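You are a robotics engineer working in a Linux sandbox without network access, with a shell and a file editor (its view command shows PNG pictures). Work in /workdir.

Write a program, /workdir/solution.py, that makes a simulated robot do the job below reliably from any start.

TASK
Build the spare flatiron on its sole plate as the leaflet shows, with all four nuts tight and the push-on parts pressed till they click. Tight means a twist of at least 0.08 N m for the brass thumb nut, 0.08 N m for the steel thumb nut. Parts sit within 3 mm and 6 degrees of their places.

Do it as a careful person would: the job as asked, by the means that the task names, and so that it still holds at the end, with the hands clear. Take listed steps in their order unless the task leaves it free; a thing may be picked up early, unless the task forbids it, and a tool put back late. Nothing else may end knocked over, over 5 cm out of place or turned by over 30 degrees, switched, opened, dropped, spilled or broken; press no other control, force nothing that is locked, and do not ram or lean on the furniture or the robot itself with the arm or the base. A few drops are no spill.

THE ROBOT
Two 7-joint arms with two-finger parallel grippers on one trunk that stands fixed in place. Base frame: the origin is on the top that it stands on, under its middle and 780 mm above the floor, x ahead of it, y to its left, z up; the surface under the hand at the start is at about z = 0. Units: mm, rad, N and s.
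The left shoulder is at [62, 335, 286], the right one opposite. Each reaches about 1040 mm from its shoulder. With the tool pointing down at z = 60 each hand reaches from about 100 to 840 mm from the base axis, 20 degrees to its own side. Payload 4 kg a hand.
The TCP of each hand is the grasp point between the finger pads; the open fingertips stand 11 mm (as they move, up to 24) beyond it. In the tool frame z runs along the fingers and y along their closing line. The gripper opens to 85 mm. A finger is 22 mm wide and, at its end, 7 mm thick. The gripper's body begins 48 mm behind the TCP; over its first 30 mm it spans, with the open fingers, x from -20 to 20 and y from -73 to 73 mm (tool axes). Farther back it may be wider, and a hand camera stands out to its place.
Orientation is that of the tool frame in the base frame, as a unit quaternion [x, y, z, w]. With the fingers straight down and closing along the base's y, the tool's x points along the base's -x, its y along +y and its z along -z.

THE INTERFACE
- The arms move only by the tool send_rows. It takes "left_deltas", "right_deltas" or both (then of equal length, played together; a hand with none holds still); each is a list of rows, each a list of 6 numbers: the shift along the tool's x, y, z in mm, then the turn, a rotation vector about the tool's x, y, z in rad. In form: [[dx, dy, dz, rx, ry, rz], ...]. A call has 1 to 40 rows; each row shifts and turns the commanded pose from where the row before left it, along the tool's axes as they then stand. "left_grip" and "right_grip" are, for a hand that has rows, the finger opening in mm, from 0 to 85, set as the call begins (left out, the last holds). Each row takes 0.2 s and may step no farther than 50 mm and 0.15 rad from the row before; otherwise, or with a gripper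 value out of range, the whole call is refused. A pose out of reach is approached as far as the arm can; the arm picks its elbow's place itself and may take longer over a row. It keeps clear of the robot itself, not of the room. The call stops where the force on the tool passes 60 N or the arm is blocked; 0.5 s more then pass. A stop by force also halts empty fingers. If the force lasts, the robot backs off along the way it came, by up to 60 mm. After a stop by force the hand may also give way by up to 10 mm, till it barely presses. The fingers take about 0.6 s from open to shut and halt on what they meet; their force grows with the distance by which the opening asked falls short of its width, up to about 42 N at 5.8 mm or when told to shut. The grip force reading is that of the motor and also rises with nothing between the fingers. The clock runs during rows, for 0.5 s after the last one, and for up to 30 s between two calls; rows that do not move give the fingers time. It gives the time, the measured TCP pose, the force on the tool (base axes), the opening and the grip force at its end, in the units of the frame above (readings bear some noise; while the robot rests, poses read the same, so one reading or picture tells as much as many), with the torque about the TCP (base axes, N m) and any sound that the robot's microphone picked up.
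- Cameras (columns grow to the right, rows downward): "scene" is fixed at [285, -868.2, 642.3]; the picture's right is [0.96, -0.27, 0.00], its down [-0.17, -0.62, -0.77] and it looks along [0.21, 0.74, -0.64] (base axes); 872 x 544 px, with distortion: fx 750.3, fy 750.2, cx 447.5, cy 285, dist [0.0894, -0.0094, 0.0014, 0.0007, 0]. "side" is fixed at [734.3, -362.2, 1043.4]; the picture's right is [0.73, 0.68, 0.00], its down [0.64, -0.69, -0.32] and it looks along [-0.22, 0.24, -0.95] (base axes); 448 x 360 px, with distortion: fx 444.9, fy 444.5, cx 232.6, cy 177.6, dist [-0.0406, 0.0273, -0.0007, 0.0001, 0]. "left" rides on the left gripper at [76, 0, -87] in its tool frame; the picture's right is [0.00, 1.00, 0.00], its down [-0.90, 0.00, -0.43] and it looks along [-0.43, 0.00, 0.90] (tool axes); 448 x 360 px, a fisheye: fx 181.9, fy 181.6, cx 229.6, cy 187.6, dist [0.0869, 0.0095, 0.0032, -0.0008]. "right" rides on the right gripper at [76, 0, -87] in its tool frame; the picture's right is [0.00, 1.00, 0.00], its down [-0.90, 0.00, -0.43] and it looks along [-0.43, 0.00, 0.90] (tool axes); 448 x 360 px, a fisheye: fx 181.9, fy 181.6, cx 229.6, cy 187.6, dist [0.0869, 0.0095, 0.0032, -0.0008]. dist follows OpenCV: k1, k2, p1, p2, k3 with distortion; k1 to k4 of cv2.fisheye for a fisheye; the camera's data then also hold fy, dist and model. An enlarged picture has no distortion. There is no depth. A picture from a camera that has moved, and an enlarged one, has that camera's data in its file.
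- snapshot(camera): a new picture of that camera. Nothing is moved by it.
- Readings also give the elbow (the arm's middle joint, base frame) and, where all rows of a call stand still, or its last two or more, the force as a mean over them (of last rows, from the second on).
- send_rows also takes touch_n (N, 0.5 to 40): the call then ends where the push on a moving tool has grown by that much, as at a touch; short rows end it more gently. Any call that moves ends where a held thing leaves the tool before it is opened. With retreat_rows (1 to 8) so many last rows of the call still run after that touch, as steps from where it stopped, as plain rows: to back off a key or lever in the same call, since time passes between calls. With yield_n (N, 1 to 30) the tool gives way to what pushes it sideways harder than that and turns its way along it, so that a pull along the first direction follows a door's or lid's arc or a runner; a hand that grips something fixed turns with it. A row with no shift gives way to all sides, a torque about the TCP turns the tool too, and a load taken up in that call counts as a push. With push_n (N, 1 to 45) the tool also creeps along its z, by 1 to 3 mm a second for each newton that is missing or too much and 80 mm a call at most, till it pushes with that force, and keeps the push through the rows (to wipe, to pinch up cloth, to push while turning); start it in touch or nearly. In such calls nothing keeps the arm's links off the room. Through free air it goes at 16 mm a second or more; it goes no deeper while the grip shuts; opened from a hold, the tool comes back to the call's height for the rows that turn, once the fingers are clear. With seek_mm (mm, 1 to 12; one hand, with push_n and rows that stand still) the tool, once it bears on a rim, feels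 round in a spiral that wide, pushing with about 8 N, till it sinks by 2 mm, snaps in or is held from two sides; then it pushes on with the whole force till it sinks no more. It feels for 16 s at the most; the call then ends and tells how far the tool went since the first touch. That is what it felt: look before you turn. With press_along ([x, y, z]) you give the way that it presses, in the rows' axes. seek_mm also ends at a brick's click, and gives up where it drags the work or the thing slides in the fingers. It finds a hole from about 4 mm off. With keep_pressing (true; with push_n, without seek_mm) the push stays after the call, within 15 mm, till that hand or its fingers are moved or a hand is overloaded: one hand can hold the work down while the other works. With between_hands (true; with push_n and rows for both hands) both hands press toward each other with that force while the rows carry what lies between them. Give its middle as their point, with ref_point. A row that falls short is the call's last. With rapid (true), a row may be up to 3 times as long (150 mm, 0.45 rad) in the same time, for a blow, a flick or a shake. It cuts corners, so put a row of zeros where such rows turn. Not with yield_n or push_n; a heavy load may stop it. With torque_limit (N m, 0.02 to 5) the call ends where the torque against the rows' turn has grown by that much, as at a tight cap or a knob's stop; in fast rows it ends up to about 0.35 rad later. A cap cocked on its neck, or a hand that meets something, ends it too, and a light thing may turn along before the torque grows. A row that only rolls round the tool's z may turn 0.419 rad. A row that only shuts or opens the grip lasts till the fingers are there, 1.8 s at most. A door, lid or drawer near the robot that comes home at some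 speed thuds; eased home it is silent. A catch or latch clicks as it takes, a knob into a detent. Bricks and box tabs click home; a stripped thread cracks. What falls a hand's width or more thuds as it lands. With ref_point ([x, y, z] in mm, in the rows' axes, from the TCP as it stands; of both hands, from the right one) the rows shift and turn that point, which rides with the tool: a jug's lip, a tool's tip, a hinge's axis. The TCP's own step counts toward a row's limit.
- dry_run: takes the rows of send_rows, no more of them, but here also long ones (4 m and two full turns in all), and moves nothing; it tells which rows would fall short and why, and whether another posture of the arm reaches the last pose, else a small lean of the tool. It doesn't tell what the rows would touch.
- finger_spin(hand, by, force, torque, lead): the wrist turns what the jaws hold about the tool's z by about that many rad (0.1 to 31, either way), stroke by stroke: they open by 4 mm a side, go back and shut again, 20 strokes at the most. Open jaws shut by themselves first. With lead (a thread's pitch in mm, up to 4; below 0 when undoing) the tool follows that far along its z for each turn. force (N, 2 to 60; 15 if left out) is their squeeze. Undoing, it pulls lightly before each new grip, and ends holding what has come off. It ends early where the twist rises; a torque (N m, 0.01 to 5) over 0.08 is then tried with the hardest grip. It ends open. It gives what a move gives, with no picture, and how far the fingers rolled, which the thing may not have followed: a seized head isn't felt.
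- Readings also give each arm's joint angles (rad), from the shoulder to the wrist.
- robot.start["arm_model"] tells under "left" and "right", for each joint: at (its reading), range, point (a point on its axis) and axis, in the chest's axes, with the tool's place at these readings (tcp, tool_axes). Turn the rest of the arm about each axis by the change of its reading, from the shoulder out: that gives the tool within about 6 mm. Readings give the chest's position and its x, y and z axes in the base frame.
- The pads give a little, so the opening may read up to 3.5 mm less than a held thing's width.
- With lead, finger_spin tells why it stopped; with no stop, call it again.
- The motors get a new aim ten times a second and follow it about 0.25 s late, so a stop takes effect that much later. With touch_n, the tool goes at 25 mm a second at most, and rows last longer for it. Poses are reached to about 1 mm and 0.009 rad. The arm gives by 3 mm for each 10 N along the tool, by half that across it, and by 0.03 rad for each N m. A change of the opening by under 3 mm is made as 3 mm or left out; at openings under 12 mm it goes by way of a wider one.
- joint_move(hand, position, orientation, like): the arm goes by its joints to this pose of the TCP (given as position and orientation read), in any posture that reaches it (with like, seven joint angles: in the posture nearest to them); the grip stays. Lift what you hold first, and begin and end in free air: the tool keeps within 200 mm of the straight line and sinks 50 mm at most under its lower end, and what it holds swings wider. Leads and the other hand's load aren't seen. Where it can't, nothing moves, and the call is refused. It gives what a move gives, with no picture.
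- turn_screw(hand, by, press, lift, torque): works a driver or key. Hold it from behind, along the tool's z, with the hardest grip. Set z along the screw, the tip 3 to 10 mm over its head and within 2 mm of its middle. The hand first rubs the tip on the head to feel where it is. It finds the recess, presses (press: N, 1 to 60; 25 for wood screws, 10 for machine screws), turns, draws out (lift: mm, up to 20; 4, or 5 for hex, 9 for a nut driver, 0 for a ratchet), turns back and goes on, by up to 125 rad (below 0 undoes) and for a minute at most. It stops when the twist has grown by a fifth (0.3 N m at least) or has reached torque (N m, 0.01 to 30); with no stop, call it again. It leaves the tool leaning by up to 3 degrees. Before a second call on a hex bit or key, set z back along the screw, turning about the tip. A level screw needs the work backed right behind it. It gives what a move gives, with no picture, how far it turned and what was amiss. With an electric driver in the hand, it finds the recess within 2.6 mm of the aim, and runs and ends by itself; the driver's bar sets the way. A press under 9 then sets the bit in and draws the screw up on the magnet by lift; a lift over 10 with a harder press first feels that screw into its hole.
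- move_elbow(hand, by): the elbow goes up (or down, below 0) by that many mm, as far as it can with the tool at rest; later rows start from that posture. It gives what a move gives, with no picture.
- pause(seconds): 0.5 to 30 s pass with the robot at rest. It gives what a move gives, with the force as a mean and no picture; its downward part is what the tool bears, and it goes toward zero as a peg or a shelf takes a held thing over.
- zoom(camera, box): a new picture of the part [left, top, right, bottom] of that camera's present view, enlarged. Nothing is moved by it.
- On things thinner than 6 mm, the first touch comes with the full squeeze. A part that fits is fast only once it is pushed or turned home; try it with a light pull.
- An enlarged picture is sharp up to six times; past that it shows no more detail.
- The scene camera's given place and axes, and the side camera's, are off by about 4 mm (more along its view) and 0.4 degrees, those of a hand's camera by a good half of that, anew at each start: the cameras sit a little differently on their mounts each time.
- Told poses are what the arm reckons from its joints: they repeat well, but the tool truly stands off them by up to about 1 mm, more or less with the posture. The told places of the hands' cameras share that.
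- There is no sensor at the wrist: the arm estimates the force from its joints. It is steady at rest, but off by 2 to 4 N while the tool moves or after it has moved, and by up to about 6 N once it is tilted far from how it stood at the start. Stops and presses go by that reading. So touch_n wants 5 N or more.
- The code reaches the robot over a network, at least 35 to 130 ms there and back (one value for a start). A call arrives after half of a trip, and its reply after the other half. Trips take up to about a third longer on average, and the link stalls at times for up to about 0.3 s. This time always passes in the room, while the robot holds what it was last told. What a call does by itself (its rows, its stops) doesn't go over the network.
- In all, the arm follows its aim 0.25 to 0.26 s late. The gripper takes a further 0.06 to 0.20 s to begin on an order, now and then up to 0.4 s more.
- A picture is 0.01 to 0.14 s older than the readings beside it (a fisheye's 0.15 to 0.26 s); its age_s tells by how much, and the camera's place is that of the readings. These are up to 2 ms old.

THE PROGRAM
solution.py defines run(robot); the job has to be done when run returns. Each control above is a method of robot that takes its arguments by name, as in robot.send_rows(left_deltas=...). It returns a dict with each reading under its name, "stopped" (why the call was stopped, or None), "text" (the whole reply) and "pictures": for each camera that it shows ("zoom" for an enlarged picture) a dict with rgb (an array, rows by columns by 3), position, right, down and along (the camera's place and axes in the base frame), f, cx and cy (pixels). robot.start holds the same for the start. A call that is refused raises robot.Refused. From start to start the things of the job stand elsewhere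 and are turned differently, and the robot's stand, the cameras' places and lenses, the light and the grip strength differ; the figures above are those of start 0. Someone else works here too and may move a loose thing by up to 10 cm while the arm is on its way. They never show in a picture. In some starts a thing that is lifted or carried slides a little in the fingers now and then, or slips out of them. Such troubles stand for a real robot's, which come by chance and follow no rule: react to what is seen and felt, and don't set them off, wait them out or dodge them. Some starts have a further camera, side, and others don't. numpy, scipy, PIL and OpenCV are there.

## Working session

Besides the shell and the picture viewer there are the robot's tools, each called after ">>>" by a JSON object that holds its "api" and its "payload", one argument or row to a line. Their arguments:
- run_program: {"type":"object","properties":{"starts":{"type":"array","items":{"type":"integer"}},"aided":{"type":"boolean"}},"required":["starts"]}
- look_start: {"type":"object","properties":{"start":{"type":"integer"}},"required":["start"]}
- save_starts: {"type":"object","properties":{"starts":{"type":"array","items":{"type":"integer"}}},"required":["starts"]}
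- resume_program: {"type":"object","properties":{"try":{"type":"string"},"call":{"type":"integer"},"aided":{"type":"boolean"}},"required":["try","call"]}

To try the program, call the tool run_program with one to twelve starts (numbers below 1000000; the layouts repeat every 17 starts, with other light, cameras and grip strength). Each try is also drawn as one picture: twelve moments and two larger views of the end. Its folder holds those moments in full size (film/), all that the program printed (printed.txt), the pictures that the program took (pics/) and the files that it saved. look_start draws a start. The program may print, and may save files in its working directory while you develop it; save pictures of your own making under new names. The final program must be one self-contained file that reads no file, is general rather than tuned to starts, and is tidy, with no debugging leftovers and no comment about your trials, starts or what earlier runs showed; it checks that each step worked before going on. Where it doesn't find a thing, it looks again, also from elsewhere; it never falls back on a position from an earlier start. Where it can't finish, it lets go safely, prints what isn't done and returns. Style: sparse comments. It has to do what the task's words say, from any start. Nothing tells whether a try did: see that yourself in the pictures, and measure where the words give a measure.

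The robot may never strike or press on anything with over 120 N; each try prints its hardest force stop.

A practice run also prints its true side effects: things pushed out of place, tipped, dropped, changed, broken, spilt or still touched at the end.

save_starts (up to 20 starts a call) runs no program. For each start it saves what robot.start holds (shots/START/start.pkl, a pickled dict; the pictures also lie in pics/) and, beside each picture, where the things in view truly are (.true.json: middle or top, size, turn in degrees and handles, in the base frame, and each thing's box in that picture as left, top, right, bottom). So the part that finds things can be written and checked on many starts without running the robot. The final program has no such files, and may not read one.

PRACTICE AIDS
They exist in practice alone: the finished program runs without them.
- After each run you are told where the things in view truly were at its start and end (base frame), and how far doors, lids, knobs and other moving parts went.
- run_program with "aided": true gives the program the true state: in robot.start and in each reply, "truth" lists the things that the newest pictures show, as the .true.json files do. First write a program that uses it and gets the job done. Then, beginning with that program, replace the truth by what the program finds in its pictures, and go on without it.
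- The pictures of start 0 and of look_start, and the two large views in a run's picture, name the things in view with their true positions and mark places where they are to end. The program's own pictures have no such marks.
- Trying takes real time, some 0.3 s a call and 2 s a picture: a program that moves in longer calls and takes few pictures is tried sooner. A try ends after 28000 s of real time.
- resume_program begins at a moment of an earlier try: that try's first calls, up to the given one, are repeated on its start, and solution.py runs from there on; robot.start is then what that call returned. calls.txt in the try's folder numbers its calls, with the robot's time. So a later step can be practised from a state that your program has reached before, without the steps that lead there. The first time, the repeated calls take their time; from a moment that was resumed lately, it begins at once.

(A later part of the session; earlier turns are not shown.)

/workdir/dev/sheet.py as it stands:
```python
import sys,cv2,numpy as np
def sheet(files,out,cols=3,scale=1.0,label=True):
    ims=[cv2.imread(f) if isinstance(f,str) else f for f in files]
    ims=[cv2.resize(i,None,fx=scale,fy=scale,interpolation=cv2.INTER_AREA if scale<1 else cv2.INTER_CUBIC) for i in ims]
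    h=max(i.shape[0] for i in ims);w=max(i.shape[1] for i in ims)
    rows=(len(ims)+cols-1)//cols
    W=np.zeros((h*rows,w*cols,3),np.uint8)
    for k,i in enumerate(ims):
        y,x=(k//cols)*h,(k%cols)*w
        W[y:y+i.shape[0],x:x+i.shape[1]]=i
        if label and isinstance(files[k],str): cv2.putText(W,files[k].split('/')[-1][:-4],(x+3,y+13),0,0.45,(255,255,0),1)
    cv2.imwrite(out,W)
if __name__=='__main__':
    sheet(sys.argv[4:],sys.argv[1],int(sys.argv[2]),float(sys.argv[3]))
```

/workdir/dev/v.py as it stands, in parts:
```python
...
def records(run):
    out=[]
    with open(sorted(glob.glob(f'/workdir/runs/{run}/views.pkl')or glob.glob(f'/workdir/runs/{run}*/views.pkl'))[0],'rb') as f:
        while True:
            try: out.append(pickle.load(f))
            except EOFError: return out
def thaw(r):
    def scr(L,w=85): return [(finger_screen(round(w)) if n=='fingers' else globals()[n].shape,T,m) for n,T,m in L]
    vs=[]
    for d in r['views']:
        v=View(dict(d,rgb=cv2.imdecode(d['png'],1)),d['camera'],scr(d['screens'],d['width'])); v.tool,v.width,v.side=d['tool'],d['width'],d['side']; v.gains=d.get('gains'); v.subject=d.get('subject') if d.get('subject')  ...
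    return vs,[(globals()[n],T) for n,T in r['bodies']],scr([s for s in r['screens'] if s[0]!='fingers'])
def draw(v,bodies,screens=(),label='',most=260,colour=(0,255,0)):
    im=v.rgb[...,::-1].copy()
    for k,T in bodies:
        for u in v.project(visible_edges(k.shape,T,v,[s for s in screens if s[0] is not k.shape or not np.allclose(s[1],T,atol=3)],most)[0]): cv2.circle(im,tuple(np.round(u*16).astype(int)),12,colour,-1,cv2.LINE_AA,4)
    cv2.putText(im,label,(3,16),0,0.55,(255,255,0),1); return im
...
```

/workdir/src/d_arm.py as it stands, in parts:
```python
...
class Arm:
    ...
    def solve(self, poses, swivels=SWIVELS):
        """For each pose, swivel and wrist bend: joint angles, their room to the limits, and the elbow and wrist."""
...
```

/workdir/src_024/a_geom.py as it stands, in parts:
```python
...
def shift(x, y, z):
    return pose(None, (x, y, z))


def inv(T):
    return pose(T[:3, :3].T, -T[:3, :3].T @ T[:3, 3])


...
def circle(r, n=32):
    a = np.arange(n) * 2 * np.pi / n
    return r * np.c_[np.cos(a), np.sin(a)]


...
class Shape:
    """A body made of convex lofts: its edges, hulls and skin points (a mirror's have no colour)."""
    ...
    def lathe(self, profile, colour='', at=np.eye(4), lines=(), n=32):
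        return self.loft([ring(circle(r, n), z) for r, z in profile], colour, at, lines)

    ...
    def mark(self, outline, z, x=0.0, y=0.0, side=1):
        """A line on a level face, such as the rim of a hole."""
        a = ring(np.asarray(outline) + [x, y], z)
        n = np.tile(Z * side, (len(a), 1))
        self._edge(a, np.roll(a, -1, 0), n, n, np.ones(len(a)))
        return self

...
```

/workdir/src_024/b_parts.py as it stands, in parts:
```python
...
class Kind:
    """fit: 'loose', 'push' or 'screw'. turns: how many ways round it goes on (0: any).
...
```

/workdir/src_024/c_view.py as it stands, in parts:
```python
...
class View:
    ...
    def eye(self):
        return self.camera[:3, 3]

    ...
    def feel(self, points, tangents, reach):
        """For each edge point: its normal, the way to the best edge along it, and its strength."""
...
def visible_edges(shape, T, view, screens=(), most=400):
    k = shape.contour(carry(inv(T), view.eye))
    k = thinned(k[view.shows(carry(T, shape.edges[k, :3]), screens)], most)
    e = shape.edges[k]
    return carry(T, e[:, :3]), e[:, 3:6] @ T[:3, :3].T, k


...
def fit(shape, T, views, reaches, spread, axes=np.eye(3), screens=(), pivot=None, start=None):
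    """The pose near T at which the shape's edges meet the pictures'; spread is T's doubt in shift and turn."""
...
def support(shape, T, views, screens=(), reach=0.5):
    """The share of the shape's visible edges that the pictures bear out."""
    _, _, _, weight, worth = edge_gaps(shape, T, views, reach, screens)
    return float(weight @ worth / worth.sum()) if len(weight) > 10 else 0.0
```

View /workdir/pics/s1.png

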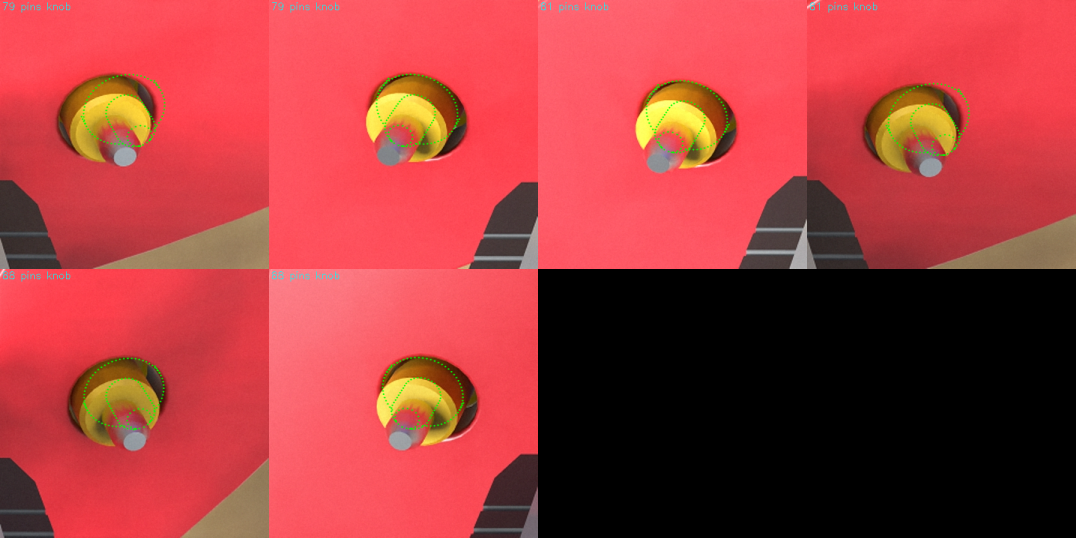

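View /workdir/pics/s.png

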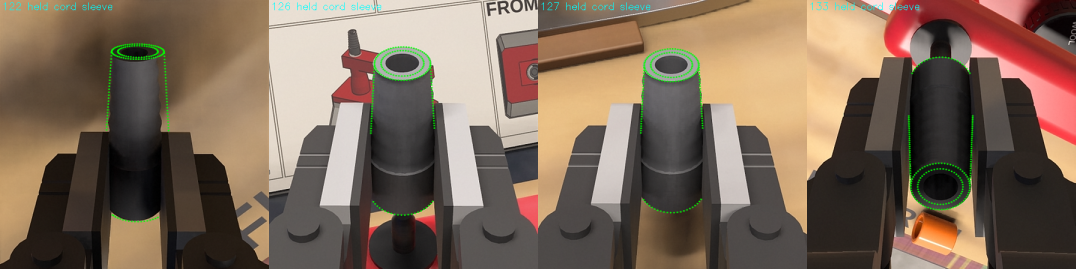

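```bash
cd /workdir && export OMP_NUM_THREADS=1 OPENBLAS_NUM_THREADS=1; python3 - <<'EOF'
import re,glob
for f in sorted(glob.glob('/workdir/runs/02[34]_start*/log.txt')):
    L=open(f).read().split('\n')
    for i,l in enumerate(L[:-2]):
        if ']   held' in l and ']   held' in L[i+1]:
            a,b=(float(x.split()[-2]) for x in (l,L[i+1]))
            if b-a>0.07: print(f.split('/')[-2], L[i+2].split('held')[-1], round(b-a,2), a,b, L[i+1].split('held')[1], 'TROUBLE' in L[i+3])
EOF
grep -n "SLEEVE\|SPINDLE\|KNOB" src/b_parts.py; sed -n '/^class Kind/,/^class Body/p' src/b_parts.py
```

```text
023_start19  bulb 0.12 0.55 0.67  [-0.43  0.03  0.87] [-0.   -4.85  0.01] 0.67 12.0 False
023_start19  lamp cap 0.08 0.73 0.81  [-0.68  0.    0.96] [-0.   -5.33  0.01] 0.81 19.2 False
023_start20  terminal block 0.15 0.63 0.78  [-0.5  -0.01  0.05] [ 0.01  5.41 -0.02] 0.78 42.0 True
023_start20  bulb 0.09 0.65 0.74  [-0.78  0.1   0.93] [-0.   -4.47  0.03] 0.74 12.1 False
023_start22  bulb 0.08 0.62 0.7  [-0.72  0.02  0.95] [-0.   -4.2   0.01] 0.7 12.2 False
023_start22  cord sleeve 0.12 0.44 0.56  [ 1.63  0.01 -1.54] [0.01 4.02 0.06] 0.56 15.2 False
023_start23  deck 0.17 0.7 0.87  [0.18 0.03 2.4 ] [-0.07  3.79  0.01] 0.87 58.0 True
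023_start25  bulb 0.09 0.58 0.67  [-0.56  0.02  0.87] [-0.  -4.4  0. ] 0.67 11.9 False
023_start26  handle 0.08 0.74 0.82  [-2.09 -0.2   2.64] [-0.14 -0.55  0.09] 0.82 20.0 False
023_start26  bulb 0.1 0.63 0.73  [-1.51  0.01  0.29] [ 0.   -3.51 -0.03] 0.73 11.9 False
023_start26  cord sleeve 0.11 0.48 0.59  [ 1.57 -0.02 -1.57] [0.   4.19 0.01] 0.59 15.1 False
023_start28  handle 0.27 0.55 0.82  [-0.01 -0.01  6.03] [ 0.    0.21 -0.1 ] 0.82 25.0 True
023_start28  cord sleeve 0.09 0.48 0.57  [ 0.93 -0.01 -2.22] [ 0.   -0.02  0.03] 0.57 15.4 False
023_start29  terminal block 0.13 0.71 0.84  [-0.17  0.06  1.64] [ 0.04  0.25 -0.05] 0.84 42.0 False
023_start29  handle 0.61 0.18 0.79  [-0.03  0.02  0.07] [-1.05 -3.72  1.05] 0.79 26.7 False
023_start30  cord sleeve 0.16 0.35 0.51  [-0.56 -0.31  0.88] [ 0.09 -4.95 -0.13] 0.51 13.2 False
023_start30  cord sleeve 0.11 0.49 0.6  [ 1.48 -0.07 -2.28] [-0.02  4.23 -0.1 ] 0.6 15.1 False
023_start32  cord sleeve 0.12 0.47 0.59  [ 1.95  0.05 -2.07] [0.01 4.16 0.05] 0.59 15.1 True
023_start33  fuse 0.24 0.6 0.84  [ 0.44 -0.01 -0.73] [-0.   -0.25 -0.  ] 0.84 11.8 False
023_start33  bulb 0.08 0.68 0.76  [-0.66  0.02  1.  ] [-0.   -4.29  0.02] 0.76 11.8 False
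023_start33  cord sleeve 0.16 0.43 0.59  [ 0.17 -0.01 -1.9 ] [-0.02  4.47 -0.08] 0.59 15.2 False
024_start21  thermostat 0.08 0.79 0.87  [-0.34 -0.    2.53] [0.   1.11 0.03] 0.87 18.0 False
024_start21  terminal block 0.23 0.52 0.75  [-0.77 -0.03  2.75] [ 0.09  1.12 -0.13] 0.75 42.0 True
024_start21  handle 0.26 0.55 0.81  [-2.37  0.03 -1.41] [ 0.39 -4.   -0.65] 0.81 26.7 False
024_start23  steel nut 0.08 0.82 0.9  [ 0.2  -0.   -2.34] [ 0.   -0.16 -0.  ] 0.9 15.5 False
024_start24  terminal block 0.14 0.58 0.72  [-0.09 -0.    2.42] [ 0.02  1.31 -0.04] 0.72 42.0 True
024_start24  cord sleeve 0.13 0.45 0.58  [ 1.8   0.04 -2.11] [-0.01  4.12 -0.05] 0.58 15.2 True
024_start24  cord sleeve 0.13 0.59 0.72  [ 1.44  0.04 -1.96] [ 0.15 -2.18  0.01] 0.72 15.6 True
024_start24  cord sleeve 0.13 0.55 0.68  [ 1.59  0.02 -1.85] [-0.02 -2.38  0.  ] 0.68 15.2 True
024_start26  thermostat 0.12 0.72 0.84  [ 0.21 -0.    2.66] [-0.02 -0.87  0.09] 0.84 18.1 True
024_start26  handle 0.6 0.18 0.78  [-3.03 -0.28  4.56] [-0.24 -2.1   0.17] 0.78 20.0 False
024_start26  bulb 0.11 0.61 0.72  [-1.1   0.05  0.94] [-0.   -4.32 -0.01] 0.72 11.9 False
024_start26  cord sleeve 0.12 0.47 0.59  [ 1.44 -0.   -1.89] [ 0.    4.37 -0.  ] 0.59 15.1 False
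024_start27  knob 0.14 0.63 0.77  [ 1.11 -0.01  0.22] [-0.03 -0.3   0.01] 0.77 36.0 False
024_start27  cord sleeve 0.12 0.47 0.59  [ 1.51 -0.01 -1.68] [0.01 4.02 0.03] 0.59 15.2 True
024_start27  cord sleeve 0.11 0.58 0.69  [ 1.12  0.02 -1.83] [ 0.09 -2.32  0.01] 0.69 15.6 False
024_start30  bulb 0.09 0.61 0.7  [-0.59  0.09  0.79] [-0.   -3.8   0.04] 0.7 12.0 False
024_start30  cord sleeve 0.19 0.31 0.5  [-0.73 -0.23  1.4 ] [ 0.06 -2.89 -0.11] 0.5 12.7 False
024_start30  cord sleeve 0.12 0.49 0.61  [ 1.56 -0.07 -2.01] [-0.01  4.36 -0.05] 0.61 15.1 True
024_start43  cord sleeve 0.11 0.48 0.59  [ 1.8  -0.02 -1.87] [-0.01  4.48 -0.05] 0.59 15.1 False
024_start45  thermostat 0.09 0.8 0.89  [ 0.06 -0.01  2.6 ] [-0.   -1.3   0.01] 0.89 17.9 False
024_start45  handle 0.24 0.55 0.79  [-1.94  0.04 -1.8 ] [-0.04 -4.39 -0.28] 0.79 26.8 False
024_start45  bulb 0.13 0.57 0.7  [-1.62  0.08  0.33] [ 0.   -3.49  0.  ] 0.7 12.0 False
024_start45  cord sleeve 0.11 0.47 0.58  [ 1.21 -0.   -2.1 ] [ 0.   -0.05  0.06] 0.58 15.2 False
157:SPINDLE = Kind('spindle', with_pin(drum(6, 23, 'yellow'), 0, 0, 2.8, 23, 30, 'metal'),
166:KNOB = Kind('knob', drum(17.9, 12, 'black'), round_holds(18, 0.5, 11.5, 12), 'push', socket=3.6)
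171:SLEEVE = Kind('cord sleeve', make_sleeve(), round_holds(8, 0.5, 14, 37.7, 4), 'push')
191:    'spindle': Step(SPINDLE, 'thermostat', (0, 0, 11), [(0, 0, 18)]),
198:    'knob': Step(KNOB, 'spindle', (0, 0, 23), [(0, 0, 30)]),
201:    'sleeve': Step(SLEEVE, 'handle', (-58, 0, 64.8), [(-58, 0, 75.8)]),
class Kind:
    """fit: 'loose', 'push' or 'screw'. turns: how many ways round it goes on (0: any).

    socket: the radius of the rim that tells the underside, where both ends have the same outline.
    droop: how far it may hang over on its pins till the next part weighs it down.
    """

    def __init__(self, name, shape, holds, fit='loose', turns=0, socket=0.0, droop=0.0):
        self.name, self.shape, self.holds = name, shape, holds
        self.fit, self.turns, self.socket, self.droop = fit, turns, socket, droop
        low, high = shape.bounds
        self.middle, self.size = (low + high) / 2, high - low
        self.radius = np.linalg.norm(shape.corners - self.middle, axis=1).max()
        self.large = bool(self.radius > 40)
        points = np.vstack([shape.corners, shape.skin[:, :3]])
        self.balls = np.c_[points, np.zeros(len(points))][well_spread(points, 120 if self.large else 40)]


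SOLE = Kind('sole plate', make_sole(), [], turns=1)
BOARD = Kind('board', Shape(4).prism(oblong(*BOARD_HALF, 0.1, 1), -BOARD_THICKNESS, 0, 'wood'), [], turns=2)
JIG = Kind('fittings', make_fittings(), [], turns=1)
ELEMENT = Kind('heating element', with_holes(Shape(1.2).prism(PLATE_LINE, 0, 4, 'beige'), 4, PLATE_HOLES),
               [Hold(Y, 56, (-33, 0, 0), (-13, 0, 4))], turns=1)
PLATE = Kind('pressure plate', with_holes(Shape(1.2).prism(PLATE_LINE, 0, 7, 'black'), 7, PLATE_HOLES),
             [Hold(Y, 56, (-33, 0, 0), (-13, 0, 7))], turns=1)
BRASS = Kind('brass nut', make_nut(8, 10, 'brass'), round_holds(8, 0.5, 9.5, 10), 'screw', socket=3.85)
STEEL = Kind('steel nut', make_nut(8.5, 12, 'metal'), round_holds(8.5, 0.5, 11.5, 12), 'screw', socket=3.85)
SPACER = Kind('spacer', drum(7.1, 8, 'white', 3.55, 3.55), round_holds(7, 0.5, 7.5, 8))
THERMOSTAT = Kind('thermostat', make_thermostat(),
                  [Hold(Y, 18, (-3, 0, 0), (17, 0, 8)), Hold(X, 38, (8, -7, 0), (8, 7, 8))], turns=1, droop=0.1)
SPINDLE = Kind('spindle', with_pin(drum(6, 23, 'yellow'), 0, 0, 2.8, 23, 30, 'metal'),
               round_holds(6, 0.5, 22.5, 30, 2), 'push')
BLOCK = Kind('terminal block', make_block(),
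             [Hold(Y, 42, (-6, 0, 0), (6, 0, 12)), Hold(X, 16, (0, -10, 0), (0, 10, 12))], turns=2)
FUSE = Kind('fuse', drum(6, 13.6, 'green', bottom=2.6).lathe([(4.4, 12), (4.4, 14)]),
            round_holds(6, 0.5, 13.5, 14), 'push', socket=2.6)
COVER = Kind('cover', make_cover(), [Hold(Y, 58, (-33, 0, 34), (-13, 0, 40))], turns=1)
DECK = Kind('deck', with_holes(Shape(1.2).prism(DECK_LINE, 0, 9, 'red'), 9, [(56, 0, 3.45), (-56, 0, 3.45), (0, 0, 7.1)]),
            [Hold(Y, 58, (-33, 0, 0), (-13, 0, 9))], turns=1)
KNOB = Kind('knob', drum(17.9, 12, 'black'), round_holds(18, 0.5, 11.5, 12), 'push', socket=3.6)
HANDLE = Kind('handle', make_handle(),
              [Hold(Y, 24, (-10, 0, 49), (10, 0, 59)), Hold(Z, 20, (-10, -7, 54), (10, 7, 54)),
               Hold(X, 26.4, (56, 0, 0), (56, 0, 14)), Hold(X, 26.4, (-56, 0, 0), (-56, 0, 14))], 'push', turns=1)
BULB = Kind('bulb', make_bulb(), round_holds(6, 0.5, 11, 16.7, 2), 'push')
SLEEVE = Kind('cord sleeve', make_sleeve(), round_holds(8, 0.5, 14, 37.7, 4), 'push')
CAP = Kind('lamp cap', drum(9.45, 24.2, 'orange', bottom=7.6), round_holds(9.5, 0.5, 23.5, 24), 'push', socket=7.6)


class Step:
    """A part, the earlier step whose part takes it (None: the sole), and its seat and pin tops in that one's frame."""

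    def __init__(self, kind, host, seat, pins):
        self.kind, self.host, self.seat, self.pins = kind, host, shift(*seat), np.array(pins, float)
        self.rise = self.pins[:, 2].max() - seat[2]


LONG_STUDS = [(56, 0, 59.6), (-56, 0, 59.6)]
LEAFLET = {
    'element': Step(ELEMENT, None, (0, 0, 0), LONG_STUDS),
    'plate': Step(PLATE, None, (0, 0, 4), LONG_STUDS),
    'left brass nut': Step(BRASS, None, (-30, 19, 11), [(-30, 19, 21.5)]),
    'right brass nut': Step(BRASS, None, (-30, -19, 11), [(-30, -19, 21.5)]),
    'spacer': Step(SPACER, None, (0, 0, 11), [(0, 0, 25)]),
    'thermostat': Step(THERMOSTAT, None, (0, 0, 19), [(0, 0, 25), (18, 0, 26)]),
    'spindle': Step(SPINDLE, 'thermostat', (0, 0, 11), [(0, 0, 18)]),
    'block': Step(BLOCK, None, (-78.5, 0, 0), [(-78.5, 13, 10), (-78.5, -13, 10)]),
    'fuse': Step(FUSE, 'block', (0, 0, 12.4), [(0, 0, 19)]),
    'cover': Step(COVER, None, (0, 0, 0), LONG_STUDS),
    'deck': Step(DECK, None, (0, 0, 40), LONG_STUDS),
    'front steel nut': Step(STEEL, None, (56, 0, 49), [(56, 0, 59.6)]),
    'rear steel nut': Step(STEEL, None, (-56, 0, 49), [(-56, 0, 59.6)]),
    'knob': Step(KNOB, 'spindle', (0, 0, 23), [(0, 0, 30)]),
    'handle': Step(HANDLE, 'deck', (0, 0, 9), [(56, 0, 21), (-56, 0, 21)]),
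    'bulb': Step(BULB, 'handle', (54, 0, 68), [(54, 0, 74)]),
    'sleeve': Step(SLEEVE, 'handle', (-58, 0, 64.8), [(-58, 0, 75.8)]),
    'cap': Step(CAP, 'bulb', (0, 0, -3), [(0, 0, 16.8)]),
}


class Body:
```

```bash
cd /workdir && export OMP_NUM_THREADS=1 OPENBLAS_NUM_THREADS=1; grep -n -A8 "def make_sleeve\|def make_bulb" src/b_parts.py; cat dev/para.py; cat > /tmp/t.py <<'EOF'
import sys; sys.argv=['x']
exec(open('/workdir/dev/v.py').read())
ims=[]
for run,tags in (('024_start43',('held cord sleeve','pick cord sleeve','inspect cord sleeve','held bulb','inspect bulb')),):
    R=records(run)
    for tag in tags:
        r=[r for r in R if r['tag']==tag][-1]
        vs,b,s=thaw(r)
        ims+=[draw(v,b,s,tag,most=120) for v in vs[-1:]]
    r=[r for r in R if r['tag']=='pick bulb'][-1]; vs,b,s=thaw(r); ims+=[draw(vs[0],b,s,'pick',most=120)]
sheet(ims,'/workdir/pics/s.png',3,1.0)
EOF
python3 /tmp/t.py
```

```text
85:def make_bulb():
86-    dome = [(5.95 * np.cos(a), 11.2 + 5.6 * np.sin(a)) for a in np.linspace(0, 1.4, 5)]
87-    shape = Shape(0.7).lathe([(5.3, 0), (5.85, 0.6), (5.85, 7)])
88-    shape.edges[:, 13] *= 0.25  # The base mirrors what it lies on, so its outline counts less.
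89-    return shape.lathe([(5.95, 7)] + dome, 'white').mark(circle(2.3, 24), 0, side=-1)
90-
91-
92:def make_sleeve():
93-    shape = Shape(0.7).lathe([(7.2, 0), (8, 0.8), (8, 14)], 'grey').lathe([(7.35, 14), (5.6, 37.7)], 'grey')
94-    shape.edges = shape.edges[np.abs(shape.edges[:, 2] - 14) > 0.01]
95-    return shape.mark(circle(4.3, 24), 0, side=-1).mark(circle(4.3, 24), 37.7)
96-
97-
98-def make_handle():
99-    a = np.linspace(0, np.pi / 2, 4)
100-    section = [*zip(1 - np.sin(a), 50.3 - 6.3 * np.cos(a)), *zip(1 - np.cos(a), 57.6 + 6.3 * np.sin(a))]
import sys,pickle
import numpy as np
for f in ('a_geom','c_view'): exec(open(f'/workdir/src/{f}.py').read())
sys.path.insert(0,'/workdir/dev')
from sheet import sheet
np.set_printoptions(suppress=True,linewidth=200,precision=2)
def campose(p): return pose(np.array([p['right'],p['down'],p['along']]).T,p['position'])
a_=np.arctan2(.4307,.9025)
MOUNT=pose(np.array([[0,1,0],[-np.cos(a_),0,-np.sin(a_)],[-np.sin(a_),0,np.cos(a_)]]).T,[75.7,0,-86.8])
def draw(view,items,scale=1):
    im=cv2.resize(view.rgb[...,::-1],None,fx=scale,fy=scale,interpolation=cv2.INTER_CUBIC)
    for shape,T in items:
        P,_,_=visible_edges(shape,T,view,most=2000)
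        for u in (view.project(P)+.5)*scale-.5 if len(P) else []:
            cv2.circle(im,(int(u[0]*16),int(u[1]*16)),8,(0,255,0),-1,cv2.LINE_AA,4)
    return im
def solve(params,free,scene,reaches=(3,2,1.5,1,.7,.5,.4,.4),prior={},verbose=True):
    """scene(params) -> list of (view, camera pose, shape, T)"""
    p=dict(params); p0=dict(params)
    for reach in reaches:
        S=scene(p); obs=[]
        for v,C,sh,T in S:
            v.camera=C
            P,t,k=visible_edges(sh,T,v)
            if len(P)<3: obs.append(None); continue
            m,o,w=v.feel(P,t,reach)
            Ci=inv(C)
            obs.append((k,m@C[:3,:3],carry(Ci,P),o,w*np.maximum(0,1-(o/reach/1.2)**2)**2))
        J=[]
        for n in free:
            q=dict(p); q[n]+=1e-4; col=[]
            for (v,C,sh,T),ob in zip(scene(q),obs):
                if ob is None: continue
                try: d=np.sum((carry(inv(C)@T,sh.edges[ob[0],:3])-ob[2])*ob[1],1)/1e-4
                except IndexError: d=np.zeros(len(ob[0]))
                d[np.abs(d)>500]=0
                col.append(d)
            J.append(np.concatenate(col))
        J=np.array(J).T; o=np.concatenate([x[3] for x in obs if x]); w0=np.concatenate([x[4] for x in obs if x])
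        lam=np.array([(.3/prior.get(n,5))**2*10 for n in free]); dev=np.array([p[n]-p0[n] for n in free]); d=np.zeros(len(free))
        for it in range(4):
            w=w0/(1+((o-J@d)/(reach/3))**2)
            H=J.T@(J*w[:,None])+np.diag(lam)
            d=np.linalg.solve(H,J.T@(w*o)-lam*dev)
        for n,x in zip(free,d): p[n]+=x
    sd=np.sqrt(np.diag(np.linalg.inv(H)))*.3
    if verbose: print(' '.join(f'{n}={p[n]:.2f}({s:.2f})' for n,s in zip(free,sd)),'| rms',np.sqrt(np.sum(w0*o*o)/w0.sum()).round(3),'support',w0.mean().round(2))
    return p
def P6(p,k): return pose(turn(rad(np.array([p.get(k+n,0) for n in('a','b','c')]))),[p.get(k+n,0) for n in 'xyz'])
def six(k): return [k+n for n in 'xyzabc']
from functools import lru_cache
def tipz(w): return 11+np.sqrt(57.27**2-(w/2-5.78)**2)-np.sqrt(57.27**2-36.72**2)
@lru_cache(200)
def pads(w):
    hx,r,th,ln=10.92,4.7,6.55,37.5
    a=np.linspace(0,np.pi/2,5)
    out=np.vstack([[[-hx,-ln],[hx,-ln]],np.c_[hx-r+r*np.cos(a),-r+r*np.sin(a)],np.c_[-hx+r-r*np.sin(a),-r+r*np.cos(a)]])
    s=Shape(.7); R=np.array([[1,0,0],[0,0,-1],[0,1,0]])
    s.prism(out,-th-w/2-.15,-w/2-.15,at=pose(R,[0,0,tipz(w)])).prism(out,w/2+.15,th+w/2+.15,at=pose(R,[0,0,tipz(w)]))
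    e=s.edges; z=e[:,2]-tipz(w)
    s.edges=e[~((abs(e[:,1])>w/2+th)&(z<-7))&(z>-30)]
    return s
@lru_cache(200)
def mask(w):
    s=Shape(50)
    for k in (-1,1):
        s.prism(oblong(11,7,.1,1)+[0,k*(w/2+7)],tipz(w)-38,tipz(w)); s.prism(oblong(20,16,.1,1)+[0,k*(w/2+17)],-80,tipz(w)-37)
    return s
def mount(p,k): return pose(P6(p,k)[:3,:3]@MOUNT[:3,:3],MOUNT[:3,3]+P6(p,k)[:3,3])
def calib(L,h,sig=.6):
    V=[(View(l['pic'],None),round(l['width']/5)*5) for l in L if l['tag']=='finger' and l['h']==h]
    p={n:0 for n in six('')}
    sc=lambda p:[(v,mount(p,''),pads(w),np.eye(4)) for v,w in V]
    p=solve(p,list('xyz'),sc,(4,3,2.5,2,1.5),verbose=False)
    p=solve(p,six(''),sc,(1,.7,.5,.4,.3),dict(x=9,y=9,z=9,a=sig,b=sig,c=sig))
    return p
def load(run):
    L=pickle.load(open(f'/workdir/runs/{run}/log.pkl','rb'))
    for l in L:
        l['v']=View(l['pic'],campose(l['pic']))
        if l['h']!='scene':
            l['tool']=campose(l['pic'])@inv(MOUNT); l['v'].screens=[(mask(round(l['width'])),l['tool'],1.5)]
    return L
```

View /workdir/pics/s.png

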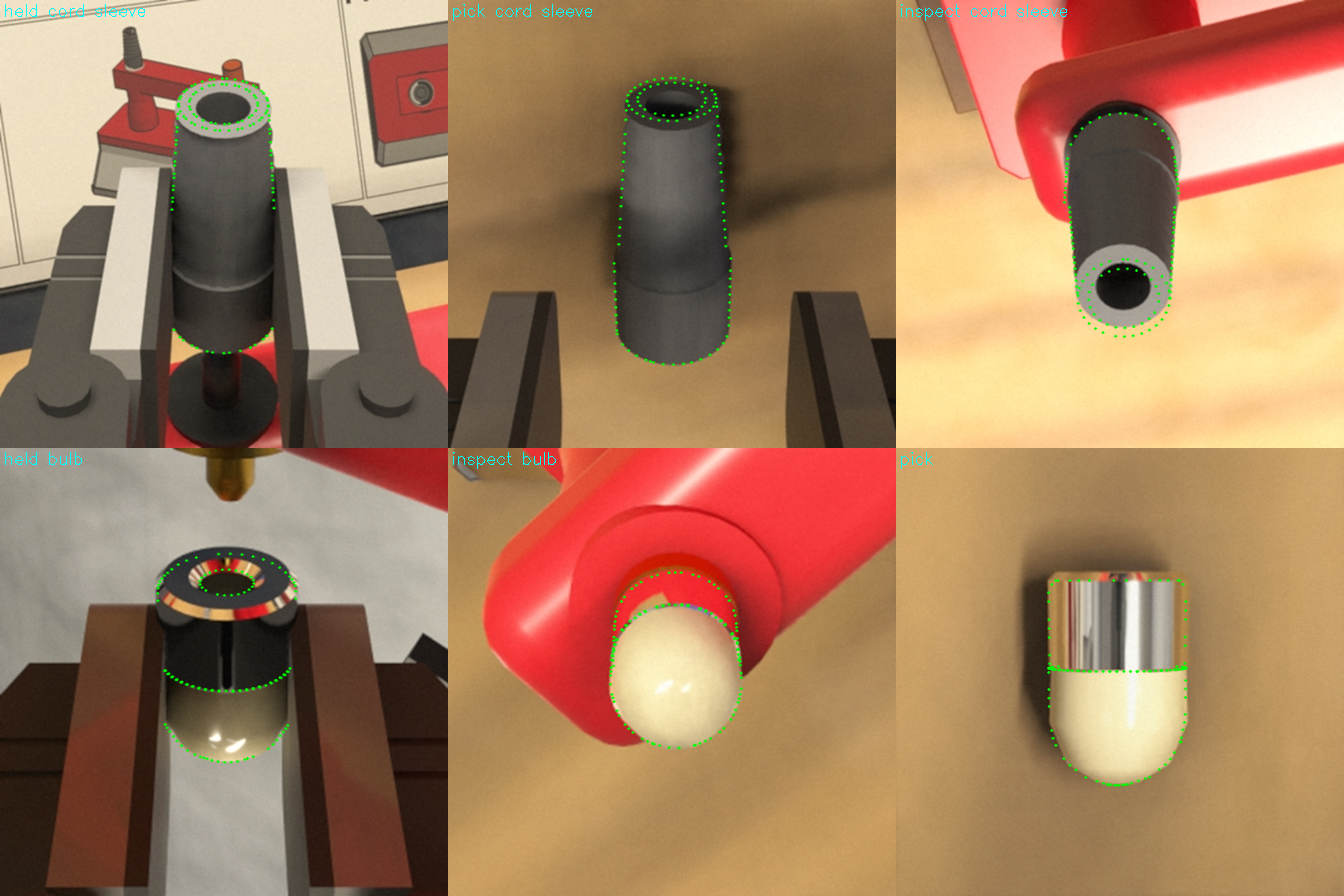

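```bash
cd /workdir && export OMP_NUM_THREADS=1 OPENBLAS_NUM_THREADS=1; cat > dev/m_refit.py <<'EOF'
import sys; which=sys.argv[1]; sys.argv=['x']
exec(open('/workdir/dev/v.py').read())
def sleeve(p):
    s=Shape(1.5).lathe([(p['r0']-p['c'],0),(p['r0'],p['c']),(p['r0'],p['z1'])]).lathe([(p['r1'],p['z1']),(p['r2'],p['L'])])
    return s.mark(circle(p['hb'],24),0,side=-1).mark(circle(p['ht'],24),p['L'])
def bulb(p):
    dome=[(p['rd']*np.cos(a),p['zc']+p['h']*np.sin(a)) for a in np.linspace(0,1.4,5)]
    s=Shape(1.5).lathe([(p['r0']-p['c'],0),(p['r0'],p['c']),(p['r0'],p['z1'])])
    return s.lathe([(p['rd'],p['z1'])]+dome).mark(circle(p['hb'],24),0,side=-1)
def cap(p):
    s=Shape(1.5).lathe([(p['r0']-p['c0'],0),(p['r0'],p['c0']),(p['r0'],p['L']-p['c']),(p['r0']-p['c'],p['L'])])
    return s.mark(circle(p['hb'],24),0,side=-1)
make,p,name,dz={'s':(sleeve,dict(r0=8,c=0.7,z1=14,r1=7.35,r2=5.6,L=36.6,hb=4.3,ht=3.3),'cord sleeve',0.3),
 'b':(bulb,dict(r0=5.9,c=0.6,z1=7.6,rd=5.95,zc=11.8,h=5.6,hb=2.3),'bulb',-0.6),
 'c':(cap,dict(r0=9.45,c=0.6,c0=0.5,L=24.2,hb=7.6),'lamp cap',0)}[which]
data=[]
for run in sorted(glob.glob('/workdir/runs/024_start*')+glob.glob('/workdir/runs/023_start[12]*')):
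    try: R=records(run.split('/')[-1])
    except Exception: continue
    for tag in ('pick ','inspect '):
        for r in [r for r in R if r['tag']==tag+name][-1:]:
            vs,b,s=thaw(r); data.append([vs,b[0][1]@shift(0,0,dz),[x for x in s if x[0] is not b[0][0].shape],tag])
print(len(data))
names=list(p)
for reach in (1.2,1,0.8,0.6,0.5,0.4,0.4):
    sh=make(p); others=[make(dict(p,**{n:p[n]+1e-3})) for n in names]
    H,g=np.eye(len(names))*20,np.zeros(len(names)); sc=[]
    for d in data:
        vs,T,scr,tag=d
        T=d[1]=fit(sh,T,vs,(reach,reach),[1,1,1,0.03,0.03,0.03],screens=scr)
        A,B,o,w=[],[],[],[]
        for v in vs:
            P,t,k=visible_edges(sh,T,v,scr)
            if len(P)<4: continue
            m,gap,s=v.feel(P,t,reach)
            A.append(np.array([np.sum(((q.edges[k,:3]-sh.edges[k,:3])@T[:3,:3].T)*m,1)/1e-3 if len(q.edges)==len(sh.edges) else 0*gap for q in others]).T)
            B.append(np.c_[m,np.cross(P-T[:3,3],m)]); o.append(gap); w.append(s/(1+(gap/(reach/3))**2))
        A,B,o,w=map(np.concatenate,(A,B,o,w))
        BB=np.linalg.inv(B.T@(B*w[:,None])+np.diag([0.01]*3+[10]*3)); AB=A.T@(B*w[:,None])
        H+=A.T@(A*w[:,None])-AB@BB@AB.T; g+=A.T@(w*o)-AB@BB@(B.T@(w*o))
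        sc.append(support(sh,T,vs,scr))
    for n,x in zip(names,np.linalg.solve(H,g)): p[n]+=x
    print(reach,{n:round(float(x),2) for n,x in p.items()},np.round([np.mean([s for s,d in zip(sc,data) if d[3]==t]) for t in ('pick ','inspect ')],2),flush=True)
ims=[draw(d[0][0],[(Kind('x',make(p),[]),d[1])],d[2],most=150) for d in data[:6]]
sheet(ims,f'/workdir/pics/refit_{which}.png',3,0.8)
EOF
(python3 dev/m_refit.py s > /tmp/s.txt 2>&1 &  python3 dev/m_refit.py b > /tmp/b.txt 2>&1 & python3 dev/m_refit.py c > /tmp/c.txt 2>&1; wait); cat /tmp/s.txt /tmp/b.txt /tmp/c.txt; grep -n -A10 "^def drum" src/b_parts.py; grep -n -A12 "^def round_holds" src/b_parts.py
```

```text
38
1.2 {'r0': 8.03, 'c': 0.81, 'z1': 13.6, 'r1': 7.57, 'r2': 5.82, 'L': 36.86, 'hb': 4.42, 'ht': 3.36} [0.58 0.58]
1 {'r0': 8.05, 'c': 0.89, 'z1': 13.44, 'r1': 7.65, 'r2': 5.91, 'L': 37.0, 'hb': 4.47, 'ht': 3.39} [0.71 0.67]
0.8 {'r0': 8.04, 'c': 0.9, 'z1': 13.36, 'r1': 7.69, 'r2': 5.95, 'L': 37.05, 'hb': 4.49, 'ht': 3.4} [0.74 0.72]
0.6 {'r0': 8.04, 'c': 0.86, 'z1': 13.31, 'r1': 7.71, 'r2': 5.97, 'L': 37.07, 'hb': 4.5, 'ht': 3.4} [0.74 0.75]
0.5 {'r0': 8.04, 'c': 0.82, 'z1': 13.27, 'r1': 7.7, 'r2': 5.98, 'L': 37.08, 'hb': 4.52, 'ht': 3.41} [0.74 0.76]
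0.4 {'r0': 8.04, 'c': 0.79, 'z1': 13.24, 'r1': 7.68, 'r2': 5.99, 'L': 37.08, 'hb': 4.54, 'ht': 3.41} [0.74 0.76]
0.4 {'r0': 8.05, 'c': 0.77, 'z1': 13.22, 'r1': 7.67, 'r2': 6.0, 'L': 37.09, 'hb': 4.56, 'ht': 3.41} [0.75 0.77]
38
1.2 {'r0': 6.0, 'c': 0.68, 'z1': 7.57, 'rd': 6.03, 'zc': 11.77, 'h': 5.55, 'hb': 2.4} [0.74 0.85]
1 {'r0': 6.03, 'c': 0.71, 'z1': 7.58, 'rd': 6.05, 'zc': 11.79, 'h': 5.54, 'hb': 2.55} [0.74 0.89]
0.8 {'r0': 6.03, 'c': 0.73, 'z1': 7.6, 'rd': 6.05, 'zc': 11.8, 'h': 5.53, 'hb': 2.73} [0.74 0.9 ]
0.6 {'r0': 6.04, 'c': 0.73, 'z1': 7.61, 'rd': 6.05, 'zc': 11.81, 'h': 5.52, 'hb': 2.88} [0.74 0.9 ]
0.5 {'r0': 6.04, 'c': 0.72, 'z1': 7.6, 'rd': 6.05, 'zc': 11.82, 'h': 5.5, 'hb': 2.98} [0.74 0.9 ]
0.4 {'r0': 6.04, 'c': 0.71, 'z1': 7.6, 'rd': 6.05, 'zc': 11.82, 'h': 5.48, 'hb': 3.06} [0.74 0.9 ]
0.4 {'r0': 6.04, 'c': 0.69, 'z1': 7.59, 'rd': 6.05, 'zc': 11.82, 'h': 5.47, 'hb': 3.12} [0.74 0.9 ]
36
1.2 {'r0': 9.65, 'c': 0.6, 'c0': 0.64, 'L': 24.14, 'hb': 7.8} [0.75 0.77]
1 {'r0': 9.73, 'c': 0.62, 'c0': 0.69, 'L': 24.11, 'hb': 7.87} [0.85 0.84]
0.8 {'r0': 9.76, 'c': 0.64, 'c0': 0.71, 'L': 24.1, 'hb': 7.88} [0.87 0.86]
0.6 {'r0': 9.78, 'c': 0.65, 'c0': 0.71, 'L': 24.09, 'hb': 7.88} [0.88 0.87]
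0.5 {'r0': 9.79, 'c': 0.66, 'c0': 0.71, 'L': 24.09, 'hb': 7.87} [0.88 0.87]
0.4 {'r0': 9.79, 'c': 0.67, 'c0': 0.71, 'L': 24.09, 'hb': 7.86} [0.87 0.87]
0.4 {'r0': 9.79, 'c': 0.68, 'c0': 0.7, 'L': 24.09, 'hb': 7.86} [0.87 0.88]
31:def drum(r, h, colour, top=0.0, bottom=0.0, bevel=0.35):
32-    shape = Shape(0.7).lathe([(r - bevel, 0), (r, bevel), (r, h - bevel), (r - bevel, h)], colour, lines=(1, 2))
33-    if top:
34-        shape.mark(circle(top, 24), h)
35-    if bottom:
36-        shape.mark(circle(bottom, 24), 0, side=-1)
37-    return shape
38-
39-
40-def make_nut(r, h, colour):
41-    shape = Shape(0.7).lathe([(r - 0.6, 0), (r + 0.1, 0.7), (r + 0.1, h - 0.7), (r - 0.6, h)], colour, lines=(0, 3))
121:def round_holds(r, z0, z1, length, end=0.0):
122-    """Round the middle, and from end to end; end is the radius of the smaller end, if one is."""
123-    end = end or 0.6 * r
124-    return [Hold(None, 2 * r, (0, 0, z0), (0, 0, z1)), Hold(Z, length, (-end, -end, length / 2), (end, end, length / 2))]
125-
126-
127-class Kind:
128-    """fit: 'loose', 'push' or 'screw'. turns: how many ways round it goes on (0: any).
129-
130-    socket: the radius of the rim that tells the underside, where both ends have the same outline.
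131-    droop: how far it may hang over on its pins till the next part weighs it down.
132-    """
133-
```

```bash
cd /workdir && export OMP_NUM_THREADS=1 OPENBLAS_NUM_THREADS=1; sed -n 28,84p src/b_parts.py; python3 - <<'EOF'
s=open('/workdir/dev/m_refit.py').read()
s=s.replace("make,p,name,dz={","""def dr(p):
    s=Shape(1.5).lathe([(p['r0']-p['c'],0),(p['r0'],p['c']),(p['r0'],p['L']-p['c']),(p['r0']-p['c'],p['L'])],lines=(1,2))
    if 'ht' in p: s.mark(circle(p['ht'],24),p['L'])
    if 'hb' in p: s.mark(circle(p['hb'],24),0,side=-1)
    if 'rp' in p: s.lathe([(p['rp'],p['L']-0.5),(p['rp'],p['zp']-p['cp']),(p['rp']-p['cq'],p['zp'])],n=16)
    if 'rc' in p: s.lathe([(p['rc'],p['L']-2),(p['rc'],p['zc'])])
    return s
make,p,name,dz={'p':(dr,dict(r0=6,c=0.5,L=23,rp=2.8,zp=30,cp=1.5,cq=0.8,hb=3.0),'spindle',0),
 'k':(dr,dict(r0=17.9,c=0.6,L=12,hb=3.6),'knob',0),'f':(dr,dict(r0=6,c=0.5,L=13.6,hb=2.6,rc=4.4,zc=14),'fuse',0),
 'a':(dr,dict(r0=7.1,c=0.5,L=8,hb=3.55,ht=3.55),'spacer',0),""")
open('/workdir/dev/m_refit.py','w').write(s)
EOF
(for w in p k f a; do python3 dev/m_refit.py $w > /tmp/$w.txt 2>&1 & done; wait); for w in p k f a; do echo $w; sed -n '2p;$p' /tmp/$w.txt; done; python3 dev/sheet.py pics/s.png 2 0.62 pics/refit_{s,b,c,p,k,f}.png
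```

```text
    return shape


def drum(r, h, colour, top=0.0, bottom=0.0, bevel=0.35):
    shape = Shape(0.7).lathe([(r - bevel, 0), (r, bevel), (r, h - bevel), (r - bevel, h)], colour, lines=(1, 2))
    if top:
        shape.mark(circle(top, 24), h)
    if bottom:
        shape.mark(circle(bottom, 24), 0, side=-1)
    return shape


def make_nut(r, h, colour):
    shape = Shape(0.7).lathe([(r - 0.6, 0), (r + 0.1, 0.7), (r + 0.1, h - 0.7), (r - 0.6, h)], colour, lines=(0, 3))
    return shape.mark(circle(2.82, 24), h).mark(circle(3.85, 24), 0, side=-1)


def make_sole():
    shape = Shape(1.2).prism(SOLE_LINE, -SOLE_THICKNESS, 0, 'metal')
    for x, y, r, h in STUDS:
        with_pin(shape, x, y, r, 0, h, 'metal')
    return shape


def make_fittings():
    """The jig, the rests and the pegs, in the board's frame."""
    blocks = [(6, 29.4, 5, -102.3, 35, 0)]
    blocks += [(27, 6.1, 5, -57.15, 35 + side * 50.4, 0) for side in (1, -1)]
    blocks += [(18, 6.3, 5, 69.45, 35 + side * 28.56, -side * rad(24)) for side in (1, -1)]
    blocks += [(5, 15, 7, x + d, y, 0) for x, y in ((-257.5, 110), (-257.5, 25), (253, 0)) for d in (39.5, -39.5)]
    shape = Shape(2)
    for hx, hy, height, x, y, yaw in blocks:
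        shape.prism(oblong(hx, hy, 0.5, 1), 0, height, 'brown', pose(turn(Z, yaw), (x, y, 0)))
    for x, r, height in ((-319, 1.7, 6), (115.5, 2.5, 9)):
        shape.lathe([(r, 0), (r, height)], 'wood', shift(x, -110, 0), n=8)
    return shape


def make_cover():
    top = DECK_LINE * [0.996, 0.985]
    shape = Shape(1.2).loft([ring(SKIRT_LINE, 0), ring(SKIRT_LINE, 3), ring(top, 34)])
    return with_holes(shape.prism(top, 34, 40, 'metal'), 40, [(56, 0, 3.8), (-56, 0, 3.8), (0, 0, 7.8)])


def make_thermostat():
    shape = Shape(0.7).prism(oblong(19, 9, 2) + [8, 0], 0, 8, 'blue').lathe([(6, 8), (6, 11)], 'brass')
    for side in (1, -1):
        shape.prism(oblong(8.2, 1.75, 0.05, 1) + [17.8, side * 5.77], 8, 8.5, 'brass')
    return with_holes(with_pin(shape, 0, 0, 2.2, 11, 18, 'brass'), 8, [(18, 0, 2.65)], [(0, 0, 3.6), (18, 0, 2.65)])


def make_block():
    shape = with_pin(Shape(0.7).prism(oblong(7.9, 21, 1.8), 0, 12.4, 'brown'), 0, 0, 1.9, 12.4, 19, 'brass')
    holes = [(0, 13, 2.63), (0, -13, 2.63)]
    return with_holes(shape, 12.4, holes, holes)


p
1.2 {'r0': 5.98, 'c': 0.51, 'L': 22.93, 'rp': 2.8, 'zp': 30.0, 'cp': 1.56, 'cq': 1.09, 'hb': 3.0} [0.8  0.85]
0.4 {'r0': 5.99, 'c': 0.47, 'L': 22.83, 'rp': 2.84, 'zp': 30.08, 'cp': 1.74, 'cq': 1.19, 'hb': 3.0} [0.83 0.88]
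k
1.2 {'r0': 17.91, 'c': 0.35, 'L': 12.12, 'hb': 3.6} [0.78 0.81]
0.4 {'r0': 17.92, 'c': 0.22, 'L': 12.18, 'hb': 3.6} [0.83 0.83]
f
1.2 {'r0': 6.0, 'c': 0.34, 'L': 13.58, 'hb': 2.6, 'rc': 4.48, 'zc': 14.19} [0.81 0.88]
0.4 {'r0': 6.02, 'c': 0.35, 'L': 13.59, 'hb': 2.6, 'rc': 4.47, 'zc': 14.18} [0.82 0.9 ]
a
1.2 {'r0': 7.2, 'c': 0.15, 'L': 7.68, 'hb': 3.55, 'ht': 3.52} [0.84 0.84]
0.4 {'r0': 7.23, 'c': -0.02, 'L': 7.02, 'hb': 3.55, 'ht': 3.52} [0.91 0.91]
```

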